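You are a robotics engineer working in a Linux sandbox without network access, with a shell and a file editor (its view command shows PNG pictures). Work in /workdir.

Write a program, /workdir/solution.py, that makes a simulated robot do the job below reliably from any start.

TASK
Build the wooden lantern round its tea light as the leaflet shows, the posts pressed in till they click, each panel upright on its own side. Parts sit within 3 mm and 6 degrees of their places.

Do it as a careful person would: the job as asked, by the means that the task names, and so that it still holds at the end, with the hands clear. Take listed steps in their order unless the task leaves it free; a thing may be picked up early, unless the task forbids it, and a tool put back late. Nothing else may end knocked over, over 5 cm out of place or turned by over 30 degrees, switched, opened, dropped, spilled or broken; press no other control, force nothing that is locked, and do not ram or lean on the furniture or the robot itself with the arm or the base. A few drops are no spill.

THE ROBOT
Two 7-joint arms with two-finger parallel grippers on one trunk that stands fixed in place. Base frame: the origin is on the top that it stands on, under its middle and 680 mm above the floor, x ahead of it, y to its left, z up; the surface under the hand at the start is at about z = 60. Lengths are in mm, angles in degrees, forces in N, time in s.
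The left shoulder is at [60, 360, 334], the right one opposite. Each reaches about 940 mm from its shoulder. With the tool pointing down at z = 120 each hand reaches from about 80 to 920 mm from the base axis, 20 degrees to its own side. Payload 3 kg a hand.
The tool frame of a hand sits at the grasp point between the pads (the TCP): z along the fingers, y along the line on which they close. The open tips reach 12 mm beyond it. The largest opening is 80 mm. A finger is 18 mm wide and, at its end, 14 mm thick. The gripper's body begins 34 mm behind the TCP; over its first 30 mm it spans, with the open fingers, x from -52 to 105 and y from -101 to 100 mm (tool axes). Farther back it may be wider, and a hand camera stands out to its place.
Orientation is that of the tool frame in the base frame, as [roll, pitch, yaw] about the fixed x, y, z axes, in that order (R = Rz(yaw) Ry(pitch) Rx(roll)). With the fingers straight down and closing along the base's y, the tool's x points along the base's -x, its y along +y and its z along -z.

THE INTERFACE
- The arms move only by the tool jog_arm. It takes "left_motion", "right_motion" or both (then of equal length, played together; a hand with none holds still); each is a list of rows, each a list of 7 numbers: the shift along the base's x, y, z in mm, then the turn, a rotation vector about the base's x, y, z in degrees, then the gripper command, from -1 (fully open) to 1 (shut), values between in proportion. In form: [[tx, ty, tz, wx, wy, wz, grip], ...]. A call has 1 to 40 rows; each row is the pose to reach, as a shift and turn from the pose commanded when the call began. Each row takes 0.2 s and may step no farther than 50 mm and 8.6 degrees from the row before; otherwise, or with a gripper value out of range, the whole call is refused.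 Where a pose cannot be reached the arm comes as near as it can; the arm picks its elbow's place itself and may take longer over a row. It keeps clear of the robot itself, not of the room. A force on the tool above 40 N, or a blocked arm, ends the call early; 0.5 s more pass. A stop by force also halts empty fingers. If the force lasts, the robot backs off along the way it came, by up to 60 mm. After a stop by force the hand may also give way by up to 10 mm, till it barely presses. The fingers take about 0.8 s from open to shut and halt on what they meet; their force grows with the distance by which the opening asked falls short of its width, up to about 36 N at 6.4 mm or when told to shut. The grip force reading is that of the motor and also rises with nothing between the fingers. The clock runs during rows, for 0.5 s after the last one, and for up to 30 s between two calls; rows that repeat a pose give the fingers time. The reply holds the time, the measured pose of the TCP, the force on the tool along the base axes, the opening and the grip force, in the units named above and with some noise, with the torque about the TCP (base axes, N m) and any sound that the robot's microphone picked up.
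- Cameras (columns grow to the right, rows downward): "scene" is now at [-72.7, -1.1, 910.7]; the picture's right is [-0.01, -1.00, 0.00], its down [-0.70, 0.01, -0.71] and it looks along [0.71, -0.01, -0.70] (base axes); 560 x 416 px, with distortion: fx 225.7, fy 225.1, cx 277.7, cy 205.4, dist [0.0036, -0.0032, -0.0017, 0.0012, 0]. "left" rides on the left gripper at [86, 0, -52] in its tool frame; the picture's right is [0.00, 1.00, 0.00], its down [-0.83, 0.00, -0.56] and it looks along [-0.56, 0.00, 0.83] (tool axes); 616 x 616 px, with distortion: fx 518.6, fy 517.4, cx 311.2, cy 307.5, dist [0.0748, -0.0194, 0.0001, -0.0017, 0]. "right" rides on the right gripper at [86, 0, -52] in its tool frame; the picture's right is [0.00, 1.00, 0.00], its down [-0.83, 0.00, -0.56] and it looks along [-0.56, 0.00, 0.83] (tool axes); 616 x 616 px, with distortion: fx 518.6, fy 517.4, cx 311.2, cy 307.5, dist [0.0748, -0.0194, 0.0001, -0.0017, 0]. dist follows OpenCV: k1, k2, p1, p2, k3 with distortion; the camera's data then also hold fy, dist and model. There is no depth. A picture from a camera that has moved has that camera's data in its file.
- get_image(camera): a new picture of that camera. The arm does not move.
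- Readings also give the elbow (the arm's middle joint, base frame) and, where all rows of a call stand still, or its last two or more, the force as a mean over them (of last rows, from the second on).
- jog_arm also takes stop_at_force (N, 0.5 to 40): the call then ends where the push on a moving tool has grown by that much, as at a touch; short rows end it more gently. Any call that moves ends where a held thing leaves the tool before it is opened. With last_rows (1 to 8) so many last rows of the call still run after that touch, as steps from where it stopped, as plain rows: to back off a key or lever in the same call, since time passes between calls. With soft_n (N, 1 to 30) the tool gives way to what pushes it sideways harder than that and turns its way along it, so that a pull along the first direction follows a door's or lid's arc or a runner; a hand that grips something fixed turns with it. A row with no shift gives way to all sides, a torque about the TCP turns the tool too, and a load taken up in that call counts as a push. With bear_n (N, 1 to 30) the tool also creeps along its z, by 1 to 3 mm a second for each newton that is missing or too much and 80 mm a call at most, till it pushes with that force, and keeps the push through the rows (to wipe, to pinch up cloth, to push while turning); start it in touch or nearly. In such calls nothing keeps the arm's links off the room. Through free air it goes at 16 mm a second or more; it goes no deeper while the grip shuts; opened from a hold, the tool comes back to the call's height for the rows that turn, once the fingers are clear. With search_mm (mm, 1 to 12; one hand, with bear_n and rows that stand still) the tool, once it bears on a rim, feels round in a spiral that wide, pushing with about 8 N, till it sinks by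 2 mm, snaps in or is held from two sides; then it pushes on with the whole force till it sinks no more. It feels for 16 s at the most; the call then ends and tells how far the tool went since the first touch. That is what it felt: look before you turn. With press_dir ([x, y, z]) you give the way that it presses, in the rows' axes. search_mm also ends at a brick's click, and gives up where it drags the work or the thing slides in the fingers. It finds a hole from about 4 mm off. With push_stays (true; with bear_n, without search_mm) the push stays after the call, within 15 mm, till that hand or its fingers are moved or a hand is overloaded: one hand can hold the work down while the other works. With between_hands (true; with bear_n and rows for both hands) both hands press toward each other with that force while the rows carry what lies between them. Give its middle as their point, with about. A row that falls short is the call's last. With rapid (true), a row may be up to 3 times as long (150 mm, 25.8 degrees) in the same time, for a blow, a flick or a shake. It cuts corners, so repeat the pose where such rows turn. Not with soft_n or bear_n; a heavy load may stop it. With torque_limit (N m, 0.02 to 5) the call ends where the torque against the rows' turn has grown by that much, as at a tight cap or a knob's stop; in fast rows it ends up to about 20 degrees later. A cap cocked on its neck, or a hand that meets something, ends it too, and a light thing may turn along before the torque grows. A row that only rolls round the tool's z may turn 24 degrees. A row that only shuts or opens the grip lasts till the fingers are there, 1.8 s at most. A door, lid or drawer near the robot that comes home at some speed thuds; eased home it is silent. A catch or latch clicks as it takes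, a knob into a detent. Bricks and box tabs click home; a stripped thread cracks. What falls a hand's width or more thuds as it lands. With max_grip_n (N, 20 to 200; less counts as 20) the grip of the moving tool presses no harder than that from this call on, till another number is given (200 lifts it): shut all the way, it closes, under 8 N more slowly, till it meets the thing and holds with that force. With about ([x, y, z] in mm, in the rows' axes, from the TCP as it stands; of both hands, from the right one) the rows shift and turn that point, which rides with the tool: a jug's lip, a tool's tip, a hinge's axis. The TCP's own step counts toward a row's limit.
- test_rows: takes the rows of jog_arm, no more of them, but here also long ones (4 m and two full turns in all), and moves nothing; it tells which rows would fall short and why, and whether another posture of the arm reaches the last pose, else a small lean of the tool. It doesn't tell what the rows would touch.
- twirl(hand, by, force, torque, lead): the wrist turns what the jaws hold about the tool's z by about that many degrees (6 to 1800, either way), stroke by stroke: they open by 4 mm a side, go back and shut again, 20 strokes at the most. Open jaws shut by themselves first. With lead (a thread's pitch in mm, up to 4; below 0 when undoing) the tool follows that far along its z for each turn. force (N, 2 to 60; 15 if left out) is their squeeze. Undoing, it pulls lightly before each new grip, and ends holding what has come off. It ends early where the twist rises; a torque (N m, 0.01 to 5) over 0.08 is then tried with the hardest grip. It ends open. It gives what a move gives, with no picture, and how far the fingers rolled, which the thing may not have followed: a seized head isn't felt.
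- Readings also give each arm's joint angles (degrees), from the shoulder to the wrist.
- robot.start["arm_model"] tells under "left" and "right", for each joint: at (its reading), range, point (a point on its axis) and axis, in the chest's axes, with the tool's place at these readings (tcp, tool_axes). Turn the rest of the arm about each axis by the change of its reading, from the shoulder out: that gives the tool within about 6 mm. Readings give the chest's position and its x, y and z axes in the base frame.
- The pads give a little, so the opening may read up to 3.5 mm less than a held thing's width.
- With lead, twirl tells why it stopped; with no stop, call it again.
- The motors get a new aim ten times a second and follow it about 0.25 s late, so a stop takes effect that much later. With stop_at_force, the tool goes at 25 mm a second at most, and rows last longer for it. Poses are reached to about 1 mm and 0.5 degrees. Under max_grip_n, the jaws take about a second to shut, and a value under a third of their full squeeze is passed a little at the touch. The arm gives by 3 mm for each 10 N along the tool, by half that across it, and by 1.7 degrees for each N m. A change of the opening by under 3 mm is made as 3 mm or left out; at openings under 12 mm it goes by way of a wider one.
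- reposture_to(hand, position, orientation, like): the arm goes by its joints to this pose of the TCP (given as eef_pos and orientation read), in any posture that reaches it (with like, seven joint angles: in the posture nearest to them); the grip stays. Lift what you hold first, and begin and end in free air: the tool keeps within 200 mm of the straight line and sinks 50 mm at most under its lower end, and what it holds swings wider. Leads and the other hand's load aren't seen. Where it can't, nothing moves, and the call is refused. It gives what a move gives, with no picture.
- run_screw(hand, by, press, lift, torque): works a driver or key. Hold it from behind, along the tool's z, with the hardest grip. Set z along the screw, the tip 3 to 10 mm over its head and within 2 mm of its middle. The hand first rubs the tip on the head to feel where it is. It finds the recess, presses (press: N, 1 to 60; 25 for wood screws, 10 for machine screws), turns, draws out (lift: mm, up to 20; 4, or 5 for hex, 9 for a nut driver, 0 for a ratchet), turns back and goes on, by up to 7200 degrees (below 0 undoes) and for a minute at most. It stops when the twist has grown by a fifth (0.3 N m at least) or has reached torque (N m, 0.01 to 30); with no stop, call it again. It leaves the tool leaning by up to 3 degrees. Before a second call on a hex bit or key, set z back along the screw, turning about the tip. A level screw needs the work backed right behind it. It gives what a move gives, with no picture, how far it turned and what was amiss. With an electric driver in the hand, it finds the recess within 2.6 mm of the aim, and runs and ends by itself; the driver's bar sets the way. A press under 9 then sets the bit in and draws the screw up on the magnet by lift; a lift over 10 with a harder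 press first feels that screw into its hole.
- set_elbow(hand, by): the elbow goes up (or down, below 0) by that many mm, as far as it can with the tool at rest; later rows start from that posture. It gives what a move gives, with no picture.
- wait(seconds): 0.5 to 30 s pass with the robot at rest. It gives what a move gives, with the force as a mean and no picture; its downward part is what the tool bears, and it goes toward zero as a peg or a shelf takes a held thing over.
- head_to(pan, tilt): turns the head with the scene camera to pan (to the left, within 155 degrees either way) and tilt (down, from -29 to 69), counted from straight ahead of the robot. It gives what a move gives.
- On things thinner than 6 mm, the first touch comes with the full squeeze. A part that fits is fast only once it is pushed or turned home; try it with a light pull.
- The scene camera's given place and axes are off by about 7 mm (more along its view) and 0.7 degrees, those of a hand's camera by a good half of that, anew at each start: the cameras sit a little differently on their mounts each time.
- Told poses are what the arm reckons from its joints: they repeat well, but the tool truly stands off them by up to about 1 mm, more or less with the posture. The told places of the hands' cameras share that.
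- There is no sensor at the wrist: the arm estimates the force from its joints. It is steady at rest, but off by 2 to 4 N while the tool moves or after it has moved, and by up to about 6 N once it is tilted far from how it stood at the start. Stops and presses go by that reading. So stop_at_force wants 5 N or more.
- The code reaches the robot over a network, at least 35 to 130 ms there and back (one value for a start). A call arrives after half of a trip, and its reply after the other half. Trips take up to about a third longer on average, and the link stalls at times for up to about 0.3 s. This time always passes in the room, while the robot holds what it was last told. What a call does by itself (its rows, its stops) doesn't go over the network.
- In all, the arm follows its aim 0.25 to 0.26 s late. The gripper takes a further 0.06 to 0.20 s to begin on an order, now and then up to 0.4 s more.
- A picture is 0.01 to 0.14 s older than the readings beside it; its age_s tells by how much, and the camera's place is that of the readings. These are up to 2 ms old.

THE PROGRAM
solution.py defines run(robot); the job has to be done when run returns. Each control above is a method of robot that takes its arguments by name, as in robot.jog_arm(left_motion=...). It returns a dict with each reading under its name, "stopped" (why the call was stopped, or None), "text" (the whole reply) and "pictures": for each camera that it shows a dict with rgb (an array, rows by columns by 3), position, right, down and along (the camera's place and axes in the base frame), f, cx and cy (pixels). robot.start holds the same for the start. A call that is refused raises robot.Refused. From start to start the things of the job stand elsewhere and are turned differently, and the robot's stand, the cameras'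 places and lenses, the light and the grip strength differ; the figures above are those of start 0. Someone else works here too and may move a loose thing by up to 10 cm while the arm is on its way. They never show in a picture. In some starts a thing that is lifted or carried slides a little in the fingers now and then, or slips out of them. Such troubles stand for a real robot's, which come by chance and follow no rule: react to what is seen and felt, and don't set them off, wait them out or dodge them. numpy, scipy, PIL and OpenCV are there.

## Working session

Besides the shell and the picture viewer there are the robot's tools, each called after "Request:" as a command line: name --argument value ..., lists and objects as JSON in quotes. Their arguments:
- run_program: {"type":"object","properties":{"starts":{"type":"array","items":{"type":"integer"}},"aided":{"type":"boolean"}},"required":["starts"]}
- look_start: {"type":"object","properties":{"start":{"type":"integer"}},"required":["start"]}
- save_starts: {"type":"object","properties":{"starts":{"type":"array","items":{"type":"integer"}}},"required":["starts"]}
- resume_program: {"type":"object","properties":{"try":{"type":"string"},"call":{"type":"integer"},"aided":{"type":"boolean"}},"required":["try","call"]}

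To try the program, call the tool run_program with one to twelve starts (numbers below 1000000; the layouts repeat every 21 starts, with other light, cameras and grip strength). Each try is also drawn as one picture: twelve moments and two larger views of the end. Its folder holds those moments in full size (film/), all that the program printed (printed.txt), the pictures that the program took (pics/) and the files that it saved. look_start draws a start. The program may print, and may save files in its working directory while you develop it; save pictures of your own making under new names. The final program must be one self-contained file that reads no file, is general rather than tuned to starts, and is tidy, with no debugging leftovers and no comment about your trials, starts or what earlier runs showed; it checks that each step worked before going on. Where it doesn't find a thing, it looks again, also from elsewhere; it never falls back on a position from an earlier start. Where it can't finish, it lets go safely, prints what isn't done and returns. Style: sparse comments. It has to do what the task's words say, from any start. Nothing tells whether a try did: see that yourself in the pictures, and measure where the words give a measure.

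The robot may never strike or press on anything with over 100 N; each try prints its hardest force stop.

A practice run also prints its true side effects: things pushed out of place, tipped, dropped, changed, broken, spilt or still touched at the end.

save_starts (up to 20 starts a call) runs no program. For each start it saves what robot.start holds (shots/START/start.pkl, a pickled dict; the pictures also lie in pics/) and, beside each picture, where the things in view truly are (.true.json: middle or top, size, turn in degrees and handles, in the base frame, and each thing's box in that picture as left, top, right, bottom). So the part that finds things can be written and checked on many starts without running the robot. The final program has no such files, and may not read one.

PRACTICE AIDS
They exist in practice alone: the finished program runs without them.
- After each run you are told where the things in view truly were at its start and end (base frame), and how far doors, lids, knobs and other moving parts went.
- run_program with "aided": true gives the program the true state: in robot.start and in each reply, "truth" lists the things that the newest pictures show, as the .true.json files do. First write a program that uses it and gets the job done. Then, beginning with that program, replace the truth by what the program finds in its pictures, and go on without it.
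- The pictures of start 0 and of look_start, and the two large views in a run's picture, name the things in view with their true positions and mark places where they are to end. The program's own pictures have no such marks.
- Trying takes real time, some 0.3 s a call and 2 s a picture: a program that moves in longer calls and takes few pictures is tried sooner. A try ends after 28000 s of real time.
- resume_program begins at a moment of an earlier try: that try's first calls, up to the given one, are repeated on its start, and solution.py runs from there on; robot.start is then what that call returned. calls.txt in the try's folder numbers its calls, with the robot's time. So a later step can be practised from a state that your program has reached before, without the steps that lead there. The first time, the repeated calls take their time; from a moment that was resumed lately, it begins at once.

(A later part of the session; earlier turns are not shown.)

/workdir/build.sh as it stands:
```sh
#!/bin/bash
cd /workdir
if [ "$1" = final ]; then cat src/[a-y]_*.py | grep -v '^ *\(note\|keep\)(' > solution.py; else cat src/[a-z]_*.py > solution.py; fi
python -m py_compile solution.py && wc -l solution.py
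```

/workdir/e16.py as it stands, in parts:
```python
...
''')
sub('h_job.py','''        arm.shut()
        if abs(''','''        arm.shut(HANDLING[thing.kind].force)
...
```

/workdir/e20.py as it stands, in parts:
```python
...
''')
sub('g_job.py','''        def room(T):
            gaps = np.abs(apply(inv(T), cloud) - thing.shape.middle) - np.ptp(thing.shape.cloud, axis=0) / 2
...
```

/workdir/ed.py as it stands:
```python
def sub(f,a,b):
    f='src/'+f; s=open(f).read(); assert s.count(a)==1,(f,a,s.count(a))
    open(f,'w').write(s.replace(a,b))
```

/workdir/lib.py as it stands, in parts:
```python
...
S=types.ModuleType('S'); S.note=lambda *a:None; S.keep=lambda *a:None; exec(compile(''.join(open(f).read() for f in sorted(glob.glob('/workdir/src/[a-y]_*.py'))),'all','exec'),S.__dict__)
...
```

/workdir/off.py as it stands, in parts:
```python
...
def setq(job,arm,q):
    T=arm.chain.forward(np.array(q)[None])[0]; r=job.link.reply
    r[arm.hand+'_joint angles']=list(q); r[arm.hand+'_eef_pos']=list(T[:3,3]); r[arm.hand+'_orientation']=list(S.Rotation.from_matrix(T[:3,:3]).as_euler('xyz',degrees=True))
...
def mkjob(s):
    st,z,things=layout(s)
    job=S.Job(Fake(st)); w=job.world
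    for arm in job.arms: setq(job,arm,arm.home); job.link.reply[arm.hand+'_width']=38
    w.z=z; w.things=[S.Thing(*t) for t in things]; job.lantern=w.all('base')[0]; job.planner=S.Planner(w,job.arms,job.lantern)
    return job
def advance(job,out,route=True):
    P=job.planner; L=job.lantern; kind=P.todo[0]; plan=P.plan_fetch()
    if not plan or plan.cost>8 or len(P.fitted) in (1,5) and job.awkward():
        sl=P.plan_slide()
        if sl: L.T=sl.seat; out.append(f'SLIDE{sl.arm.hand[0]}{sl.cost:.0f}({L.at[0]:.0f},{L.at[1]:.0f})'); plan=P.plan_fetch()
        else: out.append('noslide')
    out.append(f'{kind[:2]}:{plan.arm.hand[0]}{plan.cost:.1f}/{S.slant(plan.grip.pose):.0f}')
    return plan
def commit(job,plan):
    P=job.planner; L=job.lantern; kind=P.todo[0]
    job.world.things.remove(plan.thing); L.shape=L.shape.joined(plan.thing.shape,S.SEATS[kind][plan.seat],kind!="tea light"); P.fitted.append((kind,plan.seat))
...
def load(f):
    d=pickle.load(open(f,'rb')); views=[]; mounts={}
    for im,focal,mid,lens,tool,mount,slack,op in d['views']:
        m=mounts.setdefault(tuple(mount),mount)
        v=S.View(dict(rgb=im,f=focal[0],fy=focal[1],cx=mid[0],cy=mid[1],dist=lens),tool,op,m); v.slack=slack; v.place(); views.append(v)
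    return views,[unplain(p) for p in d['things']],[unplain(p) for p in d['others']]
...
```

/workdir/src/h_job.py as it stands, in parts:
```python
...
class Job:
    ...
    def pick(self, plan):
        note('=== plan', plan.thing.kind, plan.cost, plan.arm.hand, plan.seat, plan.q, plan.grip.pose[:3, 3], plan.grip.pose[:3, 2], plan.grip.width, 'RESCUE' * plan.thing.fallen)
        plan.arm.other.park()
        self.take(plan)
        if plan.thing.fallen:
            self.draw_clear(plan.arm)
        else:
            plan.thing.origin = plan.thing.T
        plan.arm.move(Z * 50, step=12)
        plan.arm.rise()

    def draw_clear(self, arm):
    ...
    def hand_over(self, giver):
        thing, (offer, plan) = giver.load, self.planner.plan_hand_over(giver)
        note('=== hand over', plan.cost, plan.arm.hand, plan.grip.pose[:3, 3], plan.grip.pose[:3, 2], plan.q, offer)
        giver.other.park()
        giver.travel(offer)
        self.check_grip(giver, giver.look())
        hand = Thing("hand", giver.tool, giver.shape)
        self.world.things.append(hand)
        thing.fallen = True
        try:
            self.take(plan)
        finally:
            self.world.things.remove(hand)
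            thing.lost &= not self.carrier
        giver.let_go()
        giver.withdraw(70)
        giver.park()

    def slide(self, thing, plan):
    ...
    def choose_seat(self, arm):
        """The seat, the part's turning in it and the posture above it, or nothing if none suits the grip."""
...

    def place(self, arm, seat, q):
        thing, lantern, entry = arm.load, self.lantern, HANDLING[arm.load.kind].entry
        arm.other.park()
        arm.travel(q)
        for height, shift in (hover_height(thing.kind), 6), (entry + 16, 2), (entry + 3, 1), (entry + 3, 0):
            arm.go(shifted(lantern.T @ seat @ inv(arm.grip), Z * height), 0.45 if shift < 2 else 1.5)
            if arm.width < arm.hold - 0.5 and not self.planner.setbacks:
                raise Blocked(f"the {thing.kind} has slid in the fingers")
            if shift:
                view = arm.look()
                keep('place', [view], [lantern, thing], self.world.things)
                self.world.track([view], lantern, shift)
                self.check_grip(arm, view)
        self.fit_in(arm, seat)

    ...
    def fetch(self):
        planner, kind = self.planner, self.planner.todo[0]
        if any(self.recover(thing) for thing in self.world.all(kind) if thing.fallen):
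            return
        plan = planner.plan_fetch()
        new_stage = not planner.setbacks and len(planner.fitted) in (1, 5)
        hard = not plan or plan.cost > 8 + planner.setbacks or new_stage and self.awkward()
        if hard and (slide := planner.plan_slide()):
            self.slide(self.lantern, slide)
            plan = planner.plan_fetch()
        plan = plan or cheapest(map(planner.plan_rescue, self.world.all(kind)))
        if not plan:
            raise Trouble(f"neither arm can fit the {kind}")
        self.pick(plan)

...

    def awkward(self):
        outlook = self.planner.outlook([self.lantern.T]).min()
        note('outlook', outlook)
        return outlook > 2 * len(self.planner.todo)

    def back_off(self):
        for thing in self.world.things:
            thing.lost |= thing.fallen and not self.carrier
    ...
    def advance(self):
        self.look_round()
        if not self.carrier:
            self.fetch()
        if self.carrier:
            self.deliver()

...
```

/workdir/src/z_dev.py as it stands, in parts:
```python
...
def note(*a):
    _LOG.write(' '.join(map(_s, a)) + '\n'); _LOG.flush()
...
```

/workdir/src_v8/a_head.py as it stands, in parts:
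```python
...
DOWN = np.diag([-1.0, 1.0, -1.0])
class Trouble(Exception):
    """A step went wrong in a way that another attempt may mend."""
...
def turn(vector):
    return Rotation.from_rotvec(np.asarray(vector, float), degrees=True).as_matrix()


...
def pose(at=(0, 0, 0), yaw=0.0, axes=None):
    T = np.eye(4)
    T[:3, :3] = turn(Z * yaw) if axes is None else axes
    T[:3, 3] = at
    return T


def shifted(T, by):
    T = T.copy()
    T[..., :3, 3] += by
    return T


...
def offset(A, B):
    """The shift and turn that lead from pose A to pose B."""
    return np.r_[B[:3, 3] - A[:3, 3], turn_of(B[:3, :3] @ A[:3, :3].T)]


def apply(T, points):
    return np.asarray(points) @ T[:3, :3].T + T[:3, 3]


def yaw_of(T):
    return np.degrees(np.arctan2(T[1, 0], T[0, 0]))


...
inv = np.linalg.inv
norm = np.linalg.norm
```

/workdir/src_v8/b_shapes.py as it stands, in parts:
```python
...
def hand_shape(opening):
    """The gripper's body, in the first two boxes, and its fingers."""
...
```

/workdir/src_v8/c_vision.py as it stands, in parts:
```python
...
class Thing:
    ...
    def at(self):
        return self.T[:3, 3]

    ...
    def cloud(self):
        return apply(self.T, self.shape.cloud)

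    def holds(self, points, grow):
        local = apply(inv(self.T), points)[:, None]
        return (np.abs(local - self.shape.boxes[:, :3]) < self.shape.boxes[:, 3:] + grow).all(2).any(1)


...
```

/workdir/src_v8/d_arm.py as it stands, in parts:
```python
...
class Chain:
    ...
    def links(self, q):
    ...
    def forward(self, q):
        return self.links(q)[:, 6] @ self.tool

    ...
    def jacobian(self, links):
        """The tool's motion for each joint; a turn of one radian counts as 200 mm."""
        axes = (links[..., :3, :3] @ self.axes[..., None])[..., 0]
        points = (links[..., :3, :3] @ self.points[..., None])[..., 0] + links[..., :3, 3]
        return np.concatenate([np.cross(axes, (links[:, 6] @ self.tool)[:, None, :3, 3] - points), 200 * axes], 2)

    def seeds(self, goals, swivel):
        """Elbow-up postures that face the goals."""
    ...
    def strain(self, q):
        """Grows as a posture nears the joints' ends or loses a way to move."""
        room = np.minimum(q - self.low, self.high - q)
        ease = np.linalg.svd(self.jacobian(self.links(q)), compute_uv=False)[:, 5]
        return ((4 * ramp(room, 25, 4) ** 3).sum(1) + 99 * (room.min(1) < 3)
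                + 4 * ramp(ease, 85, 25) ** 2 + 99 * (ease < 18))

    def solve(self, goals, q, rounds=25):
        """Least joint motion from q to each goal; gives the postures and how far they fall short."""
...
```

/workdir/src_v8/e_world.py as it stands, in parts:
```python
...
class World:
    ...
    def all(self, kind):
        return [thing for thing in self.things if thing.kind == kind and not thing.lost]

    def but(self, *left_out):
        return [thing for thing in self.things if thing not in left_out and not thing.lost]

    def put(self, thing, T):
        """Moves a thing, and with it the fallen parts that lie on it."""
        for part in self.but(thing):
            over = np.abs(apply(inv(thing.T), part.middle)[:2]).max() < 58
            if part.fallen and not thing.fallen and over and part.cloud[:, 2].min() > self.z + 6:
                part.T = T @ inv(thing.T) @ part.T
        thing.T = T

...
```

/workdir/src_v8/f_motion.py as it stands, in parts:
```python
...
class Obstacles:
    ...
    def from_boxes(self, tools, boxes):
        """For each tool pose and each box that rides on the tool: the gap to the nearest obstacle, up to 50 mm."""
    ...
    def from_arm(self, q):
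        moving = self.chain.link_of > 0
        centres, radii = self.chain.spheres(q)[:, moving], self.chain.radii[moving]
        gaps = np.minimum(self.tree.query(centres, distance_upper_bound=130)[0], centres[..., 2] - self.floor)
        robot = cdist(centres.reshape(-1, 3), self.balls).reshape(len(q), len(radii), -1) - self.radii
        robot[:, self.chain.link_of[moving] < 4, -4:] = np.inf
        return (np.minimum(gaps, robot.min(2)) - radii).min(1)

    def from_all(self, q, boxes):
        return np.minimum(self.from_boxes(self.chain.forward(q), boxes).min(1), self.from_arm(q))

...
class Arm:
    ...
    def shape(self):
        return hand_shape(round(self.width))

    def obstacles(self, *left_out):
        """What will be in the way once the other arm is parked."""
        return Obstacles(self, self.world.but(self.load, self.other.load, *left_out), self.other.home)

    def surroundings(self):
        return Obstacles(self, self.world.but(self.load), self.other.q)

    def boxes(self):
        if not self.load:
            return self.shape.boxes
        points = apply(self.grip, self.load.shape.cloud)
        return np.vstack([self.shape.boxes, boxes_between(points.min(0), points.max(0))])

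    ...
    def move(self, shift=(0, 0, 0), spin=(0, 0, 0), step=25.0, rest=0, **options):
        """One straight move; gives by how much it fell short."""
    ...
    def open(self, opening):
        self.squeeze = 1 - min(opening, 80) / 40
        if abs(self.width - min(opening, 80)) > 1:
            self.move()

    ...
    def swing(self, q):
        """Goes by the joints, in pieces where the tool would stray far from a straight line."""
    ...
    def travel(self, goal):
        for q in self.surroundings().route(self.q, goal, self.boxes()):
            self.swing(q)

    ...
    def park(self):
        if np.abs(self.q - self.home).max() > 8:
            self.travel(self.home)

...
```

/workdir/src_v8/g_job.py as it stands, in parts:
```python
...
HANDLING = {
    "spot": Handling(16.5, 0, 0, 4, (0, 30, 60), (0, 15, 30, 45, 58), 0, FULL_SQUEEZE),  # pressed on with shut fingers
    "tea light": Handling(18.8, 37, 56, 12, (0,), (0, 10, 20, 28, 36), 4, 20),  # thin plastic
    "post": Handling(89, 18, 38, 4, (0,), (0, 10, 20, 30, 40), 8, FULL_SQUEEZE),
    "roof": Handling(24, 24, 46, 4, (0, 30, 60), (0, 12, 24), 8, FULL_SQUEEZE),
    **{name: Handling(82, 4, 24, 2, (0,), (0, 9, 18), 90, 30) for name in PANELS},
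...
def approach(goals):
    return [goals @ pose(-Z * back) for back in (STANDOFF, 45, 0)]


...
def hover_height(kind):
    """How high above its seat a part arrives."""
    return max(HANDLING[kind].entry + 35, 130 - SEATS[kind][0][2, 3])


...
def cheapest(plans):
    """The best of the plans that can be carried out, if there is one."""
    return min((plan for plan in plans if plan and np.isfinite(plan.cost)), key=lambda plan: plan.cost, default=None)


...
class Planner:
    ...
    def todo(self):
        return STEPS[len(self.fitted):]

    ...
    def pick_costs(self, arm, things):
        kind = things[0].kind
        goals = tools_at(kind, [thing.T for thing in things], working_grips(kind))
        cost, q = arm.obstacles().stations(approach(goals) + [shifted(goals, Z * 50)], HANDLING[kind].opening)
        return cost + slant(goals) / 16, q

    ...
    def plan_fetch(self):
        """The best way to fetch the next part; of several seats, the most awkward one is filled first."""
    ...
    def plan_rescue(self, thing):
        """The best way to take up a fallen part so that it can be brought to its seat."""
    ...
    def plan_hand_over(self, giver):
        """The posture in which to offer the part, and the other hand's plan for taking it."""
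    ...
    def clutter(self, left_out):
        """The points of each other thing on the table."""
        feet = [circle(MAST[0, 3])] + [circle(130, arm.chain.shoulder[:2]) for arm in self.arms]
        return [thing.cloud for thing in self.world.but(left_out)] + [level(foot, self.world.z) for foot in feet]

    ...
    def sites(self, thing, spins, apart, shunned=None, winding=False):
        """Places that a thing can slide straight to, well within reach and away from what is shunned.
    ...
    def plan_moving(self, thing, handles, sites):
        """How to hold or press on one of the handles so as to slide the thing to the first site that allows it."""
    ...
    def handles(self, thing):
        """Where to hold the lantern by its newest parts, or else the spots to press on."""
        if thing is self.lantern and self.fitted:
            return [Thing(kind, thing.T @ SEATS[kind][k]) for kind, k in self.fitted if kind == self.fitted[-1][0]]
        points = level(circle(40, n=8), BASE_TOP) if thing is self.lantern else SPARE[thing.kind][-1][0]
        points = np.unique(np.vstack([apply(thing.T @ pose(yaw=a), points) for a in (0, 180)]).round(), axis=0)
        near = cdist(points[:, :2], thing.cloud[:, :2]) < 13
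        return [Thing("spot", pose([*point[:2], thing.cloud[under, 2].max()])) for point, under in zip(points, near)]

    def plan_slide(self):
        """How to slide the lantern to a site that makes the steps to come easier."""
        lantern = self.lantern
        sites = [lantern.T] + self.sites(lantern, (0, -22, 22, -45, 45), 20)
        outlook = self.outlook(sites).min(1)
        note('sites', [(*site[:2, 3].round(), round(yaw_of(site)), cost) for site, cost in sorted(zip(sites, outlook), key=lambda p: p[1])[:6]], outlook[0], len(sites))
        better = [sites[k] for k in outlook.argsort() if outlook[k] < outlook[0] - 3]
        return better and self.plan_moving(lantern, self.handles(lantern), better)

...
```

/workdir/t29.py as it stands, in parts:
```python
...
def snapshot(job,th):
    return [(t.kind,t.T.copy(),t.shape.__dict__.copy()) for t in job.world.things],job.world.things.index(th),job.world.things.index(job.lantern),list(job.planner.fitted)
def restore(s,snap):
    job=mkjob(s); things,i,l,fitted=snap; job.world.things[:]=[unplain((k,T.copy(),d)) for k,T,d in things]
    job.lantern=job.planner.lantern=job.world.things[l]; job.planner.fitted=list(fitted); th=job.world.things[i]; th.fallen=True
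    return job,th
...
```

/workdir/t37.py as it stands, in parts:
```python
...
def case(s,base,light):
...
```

```bash
cd /workdir && cat > t38.py <<'E'
from t37 import *
for light in (910,-55),(890,-55),(870,-55):
    job,th=case(0,(740,60,86),light); P=job.planner; th.fallen=True
    for arm in job.arms:
        ob=arm.obstacles(th); way=th.at-arm.chain.shoulder; yaw0=np.degrees(np.arctan2(way[1],way[0])); out=[]
        for tilt in 20,30,40,50,58,66:
          best=None
          for dy in -30,-15,0,15,30:
            for flip in 0,180:
              for sw in 0,-40,40,-80,80:
                R=S.turn(S.Z*(yaw0+dy))@S.turn(S.Y*-tilt)@S.DOWN@S.turn(S.Z*flip)
                rise=np.abs(R[2])@[9.5,0,11.5]-11.5
                T=S.pose(th.at+S.Z*(18.8+rise),axes=R)[None]
                q,short=arm.chain.solve(T,arm.chain.seeds(T,sw),60)
                g=ob.from_arm(q)[0]; gb=ob.from_boxes(T,S.hand_shape(56).boxes)[0][:2].min(); st=arm.chain.strain(q)[0]
                ease=np.linalg.svd(arm.chain.jacobian(arm.chain.links(q)),compute_uv=False)[0,5]
                key=max(short[0]-1,0)+max(8-g,0)+max(3-gb,0)
                if not best or (key,st)<best[0]: best=((key,st),f'{tilt}: short {short[0]:.0f} gap {g:.0f} body {gb:.0f} ease {ease:.0f} q4 {q[0,3]:.0f} st {st:.0f}')
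          out.append(best[1])
        print(light,arm.hand,' | '.join(out))
print(job.arms[0].chain.low,job.arms[0].chain.high)
E
python t38.py
```

```text
(910, -55) left 20: short 85 gap 2 body 17 ease 36 q4 45 st 3 | 30: short 61 gap -8 body 25 ease 22 q4 37 st 5 | 40: short 49 gap -9 body 14 ease 28 q4 39 st 6 | 50: short 45 gap -9 body 3 ease 36 q4 41 st 106 | 58: short 47 gap -19 body -5 ease 20 q4 35 st 5 | 66: short 45 gap -45 body -14 ease 27 q4 16 st 108
(910, -55) right 20: short 37 gap -35 body 35 ease 21 q4 37 st 4 | 30: short 18 gap -40 body 18 ease 28 q4 40 st 4 | 40: short 1 gap -43 body 14 ease 3 q4 25 st 104 | 50: short 0 gap -31 body 3 ease 32 q4 40 st 6 | 58: short 0 gap -27 body -5 ease 30 q4 39 st 10 | 66: short 0 gap -44 body -14 ease 18 q4 31 st 5
(890, -55) left 20: short 66 gap -1 body 11 ease 39 q4 46 st 2 | 30: short 44 gap -9 body 25 ease 23 q4 37 st 5 | 40: short 32 gap -9 body 14 ease 31 q4 40 st 6 | 50: short 28 gap -9 body 3 ease 39 q4 43 st 106 | 58: short 38 gap -16 body -5 ease 29 q4 38 st 10 | 66: short 75 gap 5 body -14 ease 27 q4 37 st 111
(890, -55) right 20: short 20 gap -35 body 19 ease 22 q4 38 st 4 | 30: short 0 gap -34 body 22 ease 19 q4 34 st 5 | 40: short 0 gap -17 body 0 ease 49 q4 49 st 2 | 50: short 0 gap -20 body 0 ease 52 q4 55 st 2 | 58: short 0 gap -23 body -5 ease 41 q4 54 st 4 | 66: short 0 gap -33 body -14 ease 37 q4 46 st 3
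(870, -55) left 20: short 51 gap -9 body 5 ease 17 q4 35 st 103 | 30: short 27 gap -14 body 25 ease 25 q4 38 st 5 | 40: short 17 gap -13 body 14 ease 41 q4 44 st 6 | 50: short 5 gap -20 body 3 ease 6 q4 29 st 208 | 58: short 3 gap -40 body -5 ease 10 q4 31 st 105 | 66: short 3 gap -47 body -14 ease 7 q4 30 st 206
(870, -55) right 20: short 0 gap -41 body 4 ease 16 q4 34 st 103 | 30: short 0 gap 0 body 7 ease 54 q4 52 st 1 | 40: short 0 gap -5 body 7 ease 58 q4 57 st 1 | 50: short 0 gap -9 body 3 ease 57 q4 57 st 1 | 58: short 0 gap -12 body -5 ease 55 q4 57 st 1 | 66: short 0 gap -11 body -14 ease 46 q4 57 st 2
[-164.  -99. -164.    6. -164.  -33. -209.] [164.  99. 164. 174. 164. 179. 119.]
```

```bash
cd /workdir && cat ed.py && cat > t39.py <<'E'
from t29 import *
def one(s):
    job=mkjob(s); P=job.planner; out=[f'{s}:']; L=job.lantern
    far=min(S.norm((L.at-a.chain.shoulder)[:2]) for a in job.arms); out.append(f'far{far:.0f}')
    if far>780:
        sl=P.plan_slide()
        if sl: L.T=sl.seat; out.append(f'PRE{sl.cost:.0f}({L.at[0]:.0f},{L.at[1]:.0f})')
    plan=advance(job,out); arm=plan.arm
    q=plan.q
    for T in S.approach(plan.thing.T@plan.grip.pose)+[S.shifted(plan.thing.T@plan.grip.pose,S.Z*50)]: q=arm.chain.solve(T[None],q[None])[0][0]
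    setq(job,arm,q); arm.load,arm.grip,arm.hold=plan.thing,S.inv(plan.grip.pose),37; job.seat=plan.seat
    seat,q1=job.choose_seat(arm); ob=arm.surroundings()
    out.append(f'd{S.norm(plan.thing.at-L.at):.0f} dq{np.abs(q1-q).max():.0f}')
    for up in 0,20,40,60:
        a=arm.chain.solve(S.shifted(arm.tool,S.Z*up)[None],q[None])[0][0]
        b=arm.chain.solve(S.shifted(L.T@seat@S.inv(arm.grip),S.Z*(42+up))[None],q1[None])[0][0]
        line=np.linspace(a,b,30); g=ob.from_all(line,arm.boxes()); z=arm.chain.forward(line)[:,2,3]
        out.append(f'[{up}: {g.min():.0f} z{(z-z[0]).min():.0f}..{(z-z[0]).max():.0f}]')
    arm.load=None; commit(job,plan); setq(job,arm,arm.home); advance(job,out)
    return ' '.join(out)
if __name__=='__main__':
    from multiprocessing import Pool
    with Pool(2) as p:
        for r in p.imap(one,range(21)): print(r,flush=True)
E
python t39.py
```

```text
def sub(f,a,b):
    f='src/'+f; s=open(f).read(); assert s.count(a)==1,(f,a,s.count(a))
    open(f,'w').write(s.replace(a,b))
0: far871 PRE4(727,74) te:l0.6/0 d107 dq10 [0: 10 z-1..0] [20: 30 z-1..0] [40: 50 z-1..0] [60: 50 z-1..0] po:r5.2/30
1: far341 te:l2.1/10 d237 dq49 [0: 27 z-6..0] [20: 35 z-4..0] [40: 39 z-2..2] [60: 36 z-0..5] SLIDEl1(386,-84) po:r1.4/0
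2: far765 te:l1.3/0 d161 dq32 [0: 24 z-1..0] [20: 38 z-1..1] [40: 50 z-1..1] [60: 50 z-1..1] SLIDEl2(626,29) po:r0.5/0
3: far367 te:l1.7/10 d208 dq27 [0: 31 z-0..1] [20: 44 z-0..1] [40: 50 z-0..2] [60: 50 z-0..2] po:r3.4/10
4: far378 te:l1.4/0 d193 dq25 [0: 18 z-1..0] [20: 34 z-1..0] [40: 50 z-1..1] [60: 50 z-1..1] po:r2.6/10
5: far371 te:l1.1/0 d129 dq52 [0: 13 z-0..0] [20: 31 z-0..0] [40: 49 z-0..0] [60: 50 z-0..1] po:l1.2/0
6: far358 te:l1.0/0 d149 dq17 [0: 17 z-1..0] [20: 33 z-1..0] [40: 50 z-1..0] [60: 50 z-1..0] po:r3.0/20
7: far351 te:l2.4/10 d219 dq177 [0: 17 z-2..0] [20: 32 z-2..0] [40: 49 z-2..0] [60: 50 z-2..0] po:l3.1/20
8: far358 te:l4.9/20 d347 dq78 [0: -2 z-17..0] [20: -10 z-17..0] [40: -15 z-16..0] [60: -17 z-16..0] po:r3.6/10
9: far366 te:l1.5/0 d158 dq25 [0: 29 z-1..0] [20: 41 z-1..0] [40: 50 z-1..1] [60: 50 z-1..1] po:l2.9/20
10: far298 te:r3.7/20 d436 dq69 [0: 0 z-0..0] [20: 0 z0..1] [40: 0 z0..2] [60: 0 z0..3] SLIDEl1(380,-82) po:r1.4/0
11: far390 te:l1.7/0 d186 dq25 [0: 10 z-0..0] [20: 31 z-0..0] [40: 50 z-0..1] [60: 50 z-0..1] po:r1.9/10
12: far335 te:l2.0/0 d168 dq22 [0: 10 z-1..0] [20: 30 z-1..0] [40: 30 z-1..0] [60: 35 z-1..1] po:l3.6/20
13: far373 te:l2.9/10 d147 dq42 [0: 10 z-4..0] [20: 25 z-2..1] [40: 24 z-1..4] [60: 23 z-1..7] SLIDEr2(245,-3) po:r2.1/10
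14: far410 te:l3.8/20 d211 dq38 [0: 19 z-6..0] [20: 25 z-4..0] [40: 22 z-2..0] [60: 23 z-1..3] po:r2.0/10
15: far864 PRE3(814,-31) te:r3.9/20 d92 dq76 [0: 15 z-4..0] [20: 25 z-4..0] [40: 39 z-3..0] [60: 50 z-3..0] SLIDEr2(739,-31) po:r3.3/20
16: far366 te:l6.6/36 d368 dq79 [0: -26 z-40..0] [20: -14 z-41..0] [40: -14 z-41..0] [60: -13 z-42..0] SLIDEr4(313,-80) po:r2.2/10
17: far853 PRE2(736,10) te:l1.5/0 d94 dq33 [0: 15 z-0..1] [20: 25 z-0..1] [40: 40 z-0..1] [60: 50 z0..2] po:l3.2/20
18: far236 te:l2.4/10 d142 dq60 [0: 20 z-12..0] [20: 33 z-12..0] [40: 34 z-12..0] [60: 35 z-11..0] SLIDEl1(229,-39) po:r3.5/20
19: far296 te:l1.2/0 d179 dq39 [0: 32 z-7..0] [20: 48 z-6..0] [40: 50 z-4..0] [60: 47 z-2..0] SLIDEl1(376,-37) po:r1.2/0
20: far854 PRE10(657,36) te:l1.8/10 d176 dq120 [0: 31 z-1..0] [20: 48 z-1..0] [40: 50 z-1..0] [60: 50 z-1..0] po:r1.2/0
```

```bash
cd /workdir && cat > e21.py <<'E'
from ed import sub
sub('h_job.py','''        plan.arm.move(Z * 50, step=12)
        plan.arm.rise()
''','''        plan.arm.move(Z * 50, step=12)
''')
sub('h_job.py','''        thing, (offer, plan) = giver.load, self.planner.plan_hand_over(giver)
''','''        giver.rise()
        thing, (offer, plan) = giver.load, self.planner.plan_hand_over(giver)
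''')
sub('h_job.py','''    def place(self, arm, seat, q):
        thing, lantern, entry = arm.load, self.lantern, HANDLING[arm.load.kind].entry
        arm.other.park()
        arm.travel(q)
        for height, shift in (hover_height(thing.kind), 6), (entry + 16, 2), (entry + 3, 1), (entry + 3, 0):
''','''    def bring(self, arm, seat, q):
        """Carries a part to above its seat and gives how high; the tea light could roll away, so it is kept low."""
        arm.other.park()
        goal, room = self.lantern.T @ seat @ inv(arm.grip), arm.surroundings()
        for rise in (0, 15, 30, 50) if arm.load.kind == "tea light" else ():
            ends = np.array([shifted(arm.tool, Z * rise), shifted(goal, Z * (42 + rise))])
            postures, short = arm.chain.solve(ends, [arm.q, q])
            if short.max() < 1 and room.from_all(np.linspace(*postures, 40), arm.boxes()).min() > 18:
                note('low road', rise)
                if rise:
                    arm.move(Z * rise, step=12)
                arm.swing(postures[1])
                return 42 + rise
        arm.rise()
        arm.travel(q)
        return hover_height(arm.load.kind)

    def place(self, arm, seat, q):
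        thing, lantern, entry = arm.load, self.lantern, HANDLING[arm.load.kind].entry
        hover = self.bring(arm, seat, q)
        for height, shift in (hover, 6), (entry + 16, 2), (entry + 3, 1), (entry + 3, 0):
''')
sub('h_job.py','''        new_stage = not planner.setbacks and len(planner.fitted) in (1, 5)
        hard = not plan or plan.cost > 8 + planner.setbacks or new_stage and self.awkward()
        if hard and (slide := planner.plan_slide()):
            self.slide(self.lantern, slide)
            plan = planner.plan_fetch()
        plan = plan or cheapest(map(planner.plan_rescue, self.world.all(kind)))
        if not plan:
            raise Trouble(f"neither arm can fit the {kind}")
''','''        hard = not plan or plan.cost > 8 + planner.setbacks or not planner.setbacks and self.awkward()
        if hard and (slide := planner.plan_slide(3 if plan else 50)):
            self.slide(self.lantern, slide)
            plan = planner.plan_fetch()
        plan = plan or cheapest(map(planner.plan_rescue, self.world.all(kind)))
        if not plan:
            for thing in self.world.all(kind):
                thing.fallen = True  # so that room is made for it
            raise Trouble(f"neither arm can fit the {kind}")
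''')
sub('h_job.py','''    def awkward(self):
        outlook = self.planner.outlook([self.lantern.T]).min()
        note('outlook', outlook)
        return outlook > 2 * len(self.planner.todo)
''','''    def awkward(self):
        """Whether the lantern stands badly for the stage that begins; what fell beside a far one would be lost."""
        planner, lantern = self.planner, self.lantern
        if not planner.fitted:
            return min(norm((lantern.at - arm.chain.shoulder)[:2]) for arm in self.arms) > 780
        return len(planner.fitted) in (1, 5) and planner.outlook([lantern.T]).min() > 2 * len(planner.todo)
''')
sub('g_job.py','''    def plan_slide(self):
        """How to slide the lantern to a site that makes the steps to come easier."""''','''    def plan_slide(self, gain):
        """How to slide the lantern to a site that makes the steps to come cheaper by at least `gain`."""''')
sub('g_job.py','outlook[k] < outlook[0] - 3]','outlook[k] < outlook[0] - gain]')
s=open('off.py').read()
s=s.replace("plan.cost>8 or len(P.fitted) in (1,5) and job.awkward()","plan.cost>8 or job.awkward()").replace("sl=P.plan_slide()","sl=P.plan_slide(3 if plan else 50)")
open('off.py','w').write(s)
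E
python e21.py && cat > t40.py <<'E'
from t29 import *
def fetchable(job,th):
    P=job.planner; L=job.lantern; txt=''
    for a in job.arms: setq(job,a,a.home)
    P.setbacks=1; plan=P.plan_fetch()
    if not plan or plan.cost>9:
        sl=P.plan_slide(3 if plan else 50)
        if sl: job.world.put(L,sl.seat); plan=P.plan_fetch(); txt+='slide,'
    plan=plan or P.plan_rescue(th); P.setbacks=0
    if plan: return True,txt+f'{plan.cost:.0f}'
    th.fallen=True; ok,t=solve(job,th,6); return ok,txt+'room:'+t
def one(s):
    job=mkjob(s); P=job.planner; rng=np.random.default_rng(300+s); w=job.world; out=[]; n=0
    while P.todo:
        plan=advance(job,[]); kind=P.todo[0]; th=plan.thing
        if kind in ('tea light','roof'):
            for moved in [th]*8+[job.lantern]*3*(kind=='tea light'):
                snap=snapshot(job,th); j,t=restore(s,snap); t.fallen=False; m=t if moved is th else j.lantern; T0=m.T
                tree=S.cKDTree(np.vstack(j.planner.clutter(m))[:,:2])
                for _ in range(500):
                    a=rng.uniform(0,6.283); m.T=S.shifted(T0,rng.uniform(35,100)*np.array([np.cos(a),np.sin(a),0]))
                    if tree.query(m.cloud[:,:2])[0].min()>8 and not any(o.holds(m.cloud,0).any() or m.holds(o.cloud,0).any() for o in j.world.but(m)) and m.cloud[:,0].min()>90: break
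                else: continue
                at=m.at.round()[:2]; ok,txt=fetchable(j,t); n+=1
                if not ok or 'room' in txt: out.append(f'{m.kind}{at} {txt}')
        commit(job,plan)
    return f'{s} n{n} '+' | '.join(out)
if __name__=='__main__':
    from multiprocessing import Pool
    with Pool(2) as p:
        for r in p.imap(one,map(int,sys.argv[1:])): print(r,flush=True)
E
timeout 570 python t40.py 0 2 15 17 20 8 10 16
```

```text
0 n19 
2 n19 
15 n19 
```

```bash
cd /workdir && nproc && pgrep -af python | head; grep -n "def bring\|def awkward\|def plan_slide" src/*.py; diff <(cat src/[a-y]_*.py | grep -v '^ *\(note\|keep\)(') solution.py | head -5; (nohup python t40.py 17 20 8 10 16 1 3 4 5 6 7 9 11 12 13 14 18 19 > o1.txt 2>&1 &)
```

```text
2
src/g_job.py:350:    def plan_slide(self, gain):
src/h_job.py:232:    def bring(self, arm, seat, q):
src/h_job.py:452:    def awkward(self):
1676,1677c1676,1677
<     def plan_slide(self, gain):
<         """How to slide the lantern to a site that makes the steps to come cheaper by at least `gain`."""
---
>     def plan_slide(self):
```

```bash
cd /workdir && sleep 560; cat o1.txt
```

```text
17 n19 tea light[590.  60.] room:L(105 120 0),L(45 -45 0),L(15 15 0),L(30 60 0),L(15 -60 0),L(-15 60 0),FAIL 503s | tea light[591.  57.] room:D(30 -15 0),4 11s
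20 n19 tea light[898.  91.] room:D(-120 30 0),1 28s
8 n19 
```

```bash
cd /workdir && cat > e22.py <<'E'
from ed import sub
sub('g_job.py','''        points = np.unique(np.vstack([apply(thing.T @ pose(yaw=a), points) for a in (0, 180)]).round(), axis=0)
''','''        turns = range(0, 360, 180 if thing.shape.period else 45)
        points = np.unique(np.vstack([apply(thing.T @ pose(yaw=a), points) for a in turns]).round(), axis=0)
''')
E
python e22.py && cat > t41.py <<'E'
from t37 import *
for base,light in ((736,10,145),(590,60)),((736,10,145),(586,66)),((682,-3,148),(602,49)):
    job,th=case(17,base,light); P=job.planner; th.fallen=True
    hs=P.handles(th); print(light,[P.pick_costs(a,hs)[0].min((0,2)).round(1) for a in job.arms], [(S.offset(th.T,s)[:2]) for s in P.sites(th,(),45,np.vstack(P.clutter(th)))][:6])
    print(solve(job,th,3),flush=True)
E
timeout 560 python t41.py; cat o1.txt
```

```text
(590, 60) [array([3.4, inf, inf, inf, inf, inf, inf, inf]), array([3.4, inf, inf, inf, inf, 7.9, inf, inf])] [array([ 15., -60.]), array([ 30., -15.]), array([  30., -105.])]
(True, 'D(30 -15 0),5 22s')
(586, 66) [array([2.2, 4.9, inf, inf, inf, inf, inf, inf]), array([2.2, 4.9, inf, inf, inf, inf, inf, inf])] [array([ 15., -75.]), array([ 30., -30.])]
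(False, 'L(105 120 0),L(45 -45 0),L(15 15 0),FAIL 253s')
(602, 49) [array([inf, 1.7, inf, inf, inf, 4.1, inf, inf]), array([inf, 1.9, inf, inf, inf, 3.3, inf, 4.3])] [array([0., 0.])]
(True, 'L(165 135 0),7 15s')
17 n19 tea light[590.  60.] room:L(105 120 0),L(45 -45 0),L(15 15 0),L(30 60 0),L(15 -60 0),L(-15 60 0),FAIL 503s | tea light[591.  57.] room:D(30 -15 0),4 11s
20 n19 tea light[898.  91.] room:D(-120 30 0),1 28s
8 n19 
10 n19 tea light[ 563. -264.] room:L(150 15 0),L(-45 45 0),L(45 -45 0),L(-45 45 0),L(45 -45 0),L(-45 45 0),FAIL 587s
16 n19 tea light[ 160. -347.] room:L(165 -75 0),L(-60 45 0),L(60 -45 0),L(-60 45 0),L(60 -45 0),L(-60 45 0),FAIL 145s
1 n19 
3 n19 
4 n19 
5 n19 
6 n19 
```

```bash
cd /workdir && cat o1.txt | tail -8 && cat > t42.py <<'E'
from t37 import *
for s,base,light in (17,(736,10,145),(586,66)),(10,None,(563,-264)),(16,None,(160,-347)):
    job,th=case(s,base,light); P=job.planner; th.fallen=True
    print(s,[(t.kind,t.at.round()[:2],round(S.yaw_of(t.T))) for t in job.world.things if S.norm(t.at-th.at)<290 and t is not th])
    hs=P.handles(th); cl=np.vstack(P.clutter(th))
    sites=P.sites(th,(),45,cl); wind=P.sites(th,(),30,cl,winding=True)
    print(' spots',[P.pick_costs(a,hs)[0].min((0,2)).round(1) for a in job.arms])
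    for T in sites+wind:
        p=P.plan_moving(th,hs,[T]); T0=th.T; th.T=T; r=P.plan_rescue(th); th.T=T0
        print('  ',S.offset(th.T,T)[:2],p and round(p.cost,1),r and round(r.cost,1),flush=True)
E
timeout 560 python t42.py
```

```text
7 n19 tea light[465.  -5.] room:D(-60 -75 0),1 25s
9 n19 
11 n19 
12 n19 tea light[ 483. -144.] room:D(-45 105 0),1 22s
13 n19 
14 n19 
18 n19 
19 n19 
17 [('leaflet', array([467.,  11.]), 92), ('post holder', array([ 747., -152.]), 16), ('panel holder', array([ 628., -180.]), -89), ('panel holder', array([634., 194.]), 86), ('base', array([736.,  10.]), 145), ('fir', array([631., 144.]), 86), ('house', array([638., 248.]), 86), ('heart', array([ 630., -129.]), 91), ('post', array([ 770., -116.]), 106), ('post', array([ 713., -133.]), 106)]
 spots [array([2.2, 4.9, inf, inf, inf, inf, inf, inf]), array([2.2, 4.9, inf, inf, inf, inf, inf, inf])]
   [ 15. -75.] None 6.6
   [ 30. -30.] None 3.6
   [ 15. -75.] None 6.6
   [ 30. -45.] None 3.1
   [  30. -105.] None 8.7
10 [('leaflet', array([592., -27.]), -95), ('panel holder', array([ 409., -280.]), 89), ('fir', array([ 410., -228.]), -91), ('house', array([ 407., -331.]), -91)]
 spots [array([inf, inf, inf, inf, inf, inf, inf, inf]), array([inf, 4.1, inf, 2.3, inf, 4.5, inf, inf])]
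   [  30. -120.] 2.6 3.4
   [  90. -120.] 2.6 3.4
   [-15. -90.] 2.6 3.4
   [-90.   0.] None None
   [-45. -45.] 4.4 4.1
   [ -60. -105.] 4.1 3.4
   [-90. -60.] None 7.4
   [-30.   0.] 2.7 None
   [ 45. -75.] 2.6 3.6
   [ 15. -30.] 2.6 3.6
   [ 90. -60.] 2.6 3.6
   [ 60. -15.] 2.7 6.8
   [  30. -120.] 2.6 3.4
   [ 45. -90.] 2.6 3.4
   [   0. -105.] 2.6 3.4
   [  75. -120.] 2.6 3.4
   [ 15. -75.] 2.6 3.5
   [ -30. -120.] 2.6 3.4
   [ 75. -75.] 2.6 3.6
   [ 30. -45.] 2.6 3.6
   [-30. -75.] 2.6 3.4
   [-15. -45.] 2.7 3.7
   [ -60. -105.] 4.1 3.4
   [ 60. -30.] 2.6 3.9
16 [('roof', array([ 198., -209.]), 7)]
 spots [array([inf, inf, inf, inf, inf, inf, 5.4, 5.8]), array([inf, inf, inf, inf, inf, 7.5, 6.6, 5.7])]
   [-45. -30.] None None
   [-45.  30.] None None
   [  0. -15.] 6.6 None
   [-45. -30.] None None
   [-30.   0.] None None
   [-45.  30.] None None
```

```bash
cd /workdir && grep -n "^_INJECT" src/z_dev.py && ./build.sh
```

```text
70:_INJECT = {}; _TRAVEL = False; _LOW = False; _HIDE = [False]
2325 solution.py
```

Request:
run_program --starts '[248,252,243,251,246,222]' --aided true

```text
start 248: the program ran to its end; ended at 676 s after 495 calls; force stops 0; side effects: none; picture: runs/034_start248/film.png
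truly, at the start (base frame, mm): lantern base middle [856.0, 55.0, 66.0], turned 142.0 degrees; battery tea light middle [644.0, 31.0, 78.0], turned 56.0 degrees; fir panel middle [631.0, 144.0, 109.0], turned 86.0 degrees; house panel middle [638.0, 248.0, 109.0], turned 86.0 degrees; star panel middle [632.0, -233.0, 109.0], turned 91.0 degrees; heart panel middle [630.0, -129.0, 109.0], turned 91.0 degrees; lantern roof middle [835.0, 289.0, 77.0], turned -99.0 degrees; corner post middle [787.0, -173.0, 118.0], turned 106.0 degrees; corner post middle [730.0, -191.0, 118.0], turned 106.0 degrees; corner post middle [770.0, -116.0, 118.0], turned 106.0 degrees; corner post middle [713.0, -133.0, 118.0], turned 106.0 degrees; leaflet middle [469.0, 12.0, 193.0], turned 93.0 degrees; panel holder middle [634.0, 196.0, 71.0], turned 86.0 degrees; panel holder middle [631.0, -181.0, 71.0], turned 91.0 degrees; post holder middle [750.0, -153.0, 71.0], turned 106.0 degrees; letter t type middle [695.0, -410.0, 72.0], turned 83.0 degrees
truly, at the end (base frame, mm): lantern base middle [737.0, 12.0, 66.0], turned 143.0 degrees; house panel middle [704.0, 38.0, 117.0], turned 53.0 degrees; heart panel middle [712.0, -22.0, 117.0], turned 143.0 degrees; lantern roof middle [738.0, 12.0, 179.0], turned -127.0 degrees; corner post middle [746.0, -46.0, 117.0], turned 143.0 degrees; corner post middle [729.0, 71.0, 117.0], turned 144.0 degrees; corner post middle [678.0, 4.0, 117.0], turned 143.0 degrees; corner post middle [796.0, 21.0, 117.0], turned 143.0 degrees; leaflet middle [506.0, -650.0, 193.0], turned 90.0 degrees
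The lantern is built.

start 252: the program ran to its end; ended at 770 s after 541 calls; force stops 0; side effects: none; picture: runs/034_start252/film.png
truly, at the start (base frame, mm): lantern base middle [876.0, 58.0, 66.0], turned 86.0 degrees; battery tea light middle [664.0, -14.0, 78.0], turned 26.0 degrees; fir panel middle [622.0, 153.0, 109.0], turned 96.0 degrees; house panel middle [612.0, 257.0, 109.0], turned 96.0 degrees; star panel middle [663.0, -257.0, 109.0], turned 111.0 degrees; heart panel middle [625.0, -160.0, 109.0], turned 111.0 degrees; lantern roof middle [841.0, 255.0, 77.0], turned -40.0 degrees; corner post middle [838.0, -247.0, 118.0], turned 93.0 degrees; corner post middle [778.0, -250.0, 118.0], turned 93.0 degrees; corner post middle [835.0, -187.0, 118.0], turned 93.0 degrees; corner post middle [775.0, -190.0, 118.0], turned 93.0 degrees; panel holder middle [644.0, -209.0, 71.0], turned 111.0 degrees; letter t type middle [695.0, -410.0, 72.0], turned 83.0 degrees; panel holder middle [617.0, 205.0, 71.0], turned 96.0 degrees; brass heart middle [683.0, -470.0, 72.0], turned 94.0 degrees; leaflet middle [456.0, -40.0, 193.0], turned 93.0 degrees
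truly, at the end (base frame, mm): lantern base middle [712.0, 46.0, 66.0], turned 46.0 degrees; house panel middle [682.0, 75.0, 117.0], turned 46.0 degrees; heart panel middle [682.0, 15.0, 117.0], turned 136.0 degrees; lantern roof middle [712.0, 45.0, 179.0], turned -44.0 degrees; corner post middle [711.0, 105.0, 117.0], turned 136.0 degrees; corner post middle [771.0, 46.0, 117.0], turned 46.0 degrees; corner post middle [712.0, -14.0, 117.0], turned 45.0 degrees; corner post middle [652.0, 45.0, 117.0], turned 46.0 degrees; leaflet middle [506.0, -650.0, 193.0], turned 90.0 degrees
Setback: the post slipped out of the fingers.
The lantern is built.

start 243: the program ran to its end; ended at 634 s after 464 calls; force stops 0; side effects: none; picture: runs/034_start243/film.png
truly, at the start (base frame, mm): lantern base middle [269.0, -97.0, 6.0], turned 19.0 degrees; battery tea light middle [436.0, -100.0, 18.0], turned -171.0 degrees; fir panel middle [419.0, -192.0, 49.0], turned -81.0 degrees; house panel middle [435.0, -294.0, 49.0], turned -81.0 degrees; star panel middle [368.0, 197.0, 49.0], turned -60.0 degrees; heart panel middle [420.0, 107.0, 49.0], turned -60.0 degrees; lantern roof middle [265.0, -317.0, 17.0], turned -121.0 degrees; corner post middle [166.0, 178.0, 58.0], turned -92.0 degrees; corner post middle [226.0, 176.0, 58.0], turned -92.0 degrees; corner post middle [163.0, 118.0, 58.0], turned -92.0 degrees; corner post middle [223.0, 116.0, 58.0], turned -92.0 degrees; leaflet middle [614.0, -60.0, 133.0], turned -90.0 degrees; panel holder middle [427.0, -243.0, 11.0], turned -81.0 degrees; panel holder middle [394.0, 152.0, 11.0], turned -60.0 degrees; letter t type middle [355.0, 360.0, 12.0], turned -97.0 degrees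; brass heart middle [367.0, 420.0, 12.0], turned -86.0 degrees
truly, at the end (base frame, mm): lantern base middle [267.0, -97.0, 6.0], turned 19.0 degrees; fir panel middle [228.0, -111.0, 57.0], turned -71.0 degrees; house panel middle [281.0, -136.0, 57.0], turned -161.0 degrees; lantern roof middle [267.0, -97.0, 119.0], turned 109.0 degrees; corner post middle [293.0, -43.0, 57.0], turned -71.0 degrees; corner post middle [213.0, -71.0, 57.0], turned -71.0 degrees; corner post middle [320.0, -122.0, 57.0], turned -71.0 degrees; corner post middle [241.0, -150.0, 57.0], turned 19.0 degrees; leaflet middle [544.0, 600.0, 133.0], turned -90.0 degrees
The lantern is built.

start 251: the program ran to its end; ended at 766 s after 549 calls; force stops 0; side effects: none; picture: runs/034_start251/film.png
truly, at the start (base frame, mm): lantern base middle [851.0, -40.0, 66.0], turned 44.0 degrees; battery tea light middle [815.0, 112.0, 78.0], turned -16.0 degrees; fir panel middle [635.0, 216.0, 109.0], turned 101.0 degrees; house panel middle [615.0, 318.0, 109.0], turned 101.0 degrees; star panel middle [602.0, -190.0, 109.0], turned 89.0 degrees; heart panel middle [604.0, -86.0, 109.0], turned 89.0 degrees; lantern roof middle [831.0, 254.0, 77.0], turned 157.0 degrees; corner post middle [782.0, -239.0, 118.0], turned 86.0 degrees; corner post middle [722.0, -235.0, 118.0], turned 86.0 degrees; corner post middle [787.0, -179.0, 118.0], turned 86.0 degrees; corner post middle [727.0, -175.0, 118.0], turned 86.0 degrees; panel holder middle [625.0, 267.0, 71.0], turned 101.0 degrees; leaflet middle [448.0, 30.0, 193.0], turned 93.0 degrees; panel holder middle [603.0, -138.0, 71.0], turned 89.0 degrees; letter t type middle [695.0, -410.0, 72.0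], turned 83.0 degrees; brass heart middle [683.0, -470.0, 72.0], turned 94.0 degrees
truly, at the end (base frame, mm): lantern base middle [685.0, 2.0, 66.0], turned 40.0 degrees; house panel middle [658.0, 34.0, 117.0], turned 40.0 degrees; heart panel middle [653.0, -25.0, 117.0], turned 130.0 degrees; lantern roof middle [685.0, 2.0, 179.0], turned 130.0 degrees; corner post middle [680.0, -57.0, 117.0], turned 40.0 degrees; corner post middle [744.0, -4.0, 117.0], turned 40.0 degrees; corner post middle [626.0, 7.0, 117.0], turned 129.0 degrees; corner post middle [690.0, 61.0, 117.0], turned 129.0 degrees; leaflet middle [506.0, -650.0, 193.0], turned 90.0 degrees
Setback: the post has slid in the fingers.
The lantern is built.

start 246: the program ran to its end; ended at 729 s after 524 calls; force stops 0; side effects: none; picture: runs/034_start246/film.png
truly, at the start (base frame, mm): lantern base middle [859.0, -31.0, 66.0], turned 79.0 degrees; battery tea light middle [725.0, -9.0, 78.0], turned -178.0 degrees; fir panel middle [638.0, 79.0, 109.0], turned 95.0 degrees; house panel middle [628.0, 182.0, 109.0], turned 95.0 degrees; star panel middle [669.0, -223.0, 109.0], turned 105.0 degrees; heart panel middle [642.0, -122.0, 109.0], turned 105.0 degrees; lantern roof middle [814.0, 223.0, 77.0], turned 179.0 degrees; corner post middle [844.0, -232.0, 118.0], turned 91.0 degrees; corner post middle [784.0, -234.0, 118.0], turned 91.0 degrees; corner post middle [842.0, -172.0, 118.0], turned 91.0 degrees; corner post middle [782.0, -174.0, 118.0], turned 91.0 degrees; leaflet middle [461.0, 8.0, 193.0], turned 89.0 degrees; panel holder middle [633.0, 131.0, 71.0], turned 95.0 degrees; panel holder middle [656.0, -172.0, 71.0], turned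 105.0 degrees; letter t type middle [695.0, -410.0, 72.0], turned 83.0 degrees; brass heart middle [683.0, -470.0, 72.0], turned 94.0 degrees
truly, at the end (base frame, mm): lantern base middle [737.0, -2.0, 66.0], turned 76.0 degrees; house panel middle [697.0, 9.0, 117.0], turned 76.0 degrees; lantern roof middle [737.0, -2.0, 179.0], turned 166.0 degrees; corner post middle [706.0, 49.0, 117.0], turned 76.0 degrees; corner post middle [768.0, -52.0, 117.0], turned 76.0 degrees; corner post middle [686.0, -32.0, 117.0], turned 76.0 degrees; corner post middle [788.0, 29.0, 117.0], turned 77.0 degrees; leaflet middle [506.0, -650.0, 193.0], turned 90.0 degrees
The lantern is built.

start 222: the program ran to its end; ended at 614 s after 459 calls; force stops 0; side effects: none; picture: runs/034_start222/film.png
truly, at the start (base frame, mm): lantern base middle [269.0, -97.0, 6.0], turned 19.0 degrees; battery tea light middle [436.0, -100.0, 18.0], turned -171.0 degrees; fir panel middle [419.0, -192.0, 49.0], turned -81.0 degrees; house panel middle [435.0, -294.0, 49.0], turned -81.0 degrees; star panel middle [368.0, 197.0, 49.0], turned -60.0 degrees; heart panel middle [420.0, 107.0, 49.0], turned -60.0 degrees; lantern roof middle [265.0, -317.0, 17.0], turned -121.0 degrees; corner post middle [166.0, 178.0, 58.0], turned -92.0 degrees; corner post middle [226.0, 176.0, 58.0], turned -92.0 degrees; corner post middle [163.0, 118.0, 58.0], turned -92.0 degrees; corner post middle [223.0, 116.0, 58.0], turned -92.0 degrees; panel holder middle [427.0, -243.0, 11.0], turned -81.0 degrees; leaflet middle [614.0, -60.0, 133.0], turned -90.0 degrees; panel holder middle [394.0, 152.0, 11.0], turned -60.0 degrees; letter t type middle [355.0, 360.0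, 12.0], turned -97.0 degrees; brass heart middle [367.0, 420.0, 12.0], turned -86.0 degrees
truly, at the end (base frame, mm): lantern base middle [267.0, -95.0, 6.0], turned 19.0 degrees; fir panel middle [228.0, -109.0, 57.0], turned -71.0 degrees; house panel middle [282.0, -134.0, 57.0], turned -161.0 degrees; lantern roof middle [267.0, -95.0, 119.0], turned 109.0 degrees; corner post middle [293.0, -41.0, 57.0], turned -71.0 degrees; corner post middle [214.0, -69.0, 57.0], turned -70.0 degrees; corner post middle [321.0, -121.0, 57.0], turned -71.0 degrees; corner post middle [242.0, -148.0, 57.0], turned 19.0 degrees; leaflet middle [544.0, 600.0, 133.0], turned -90.0 degrees
The lantern is built.
```

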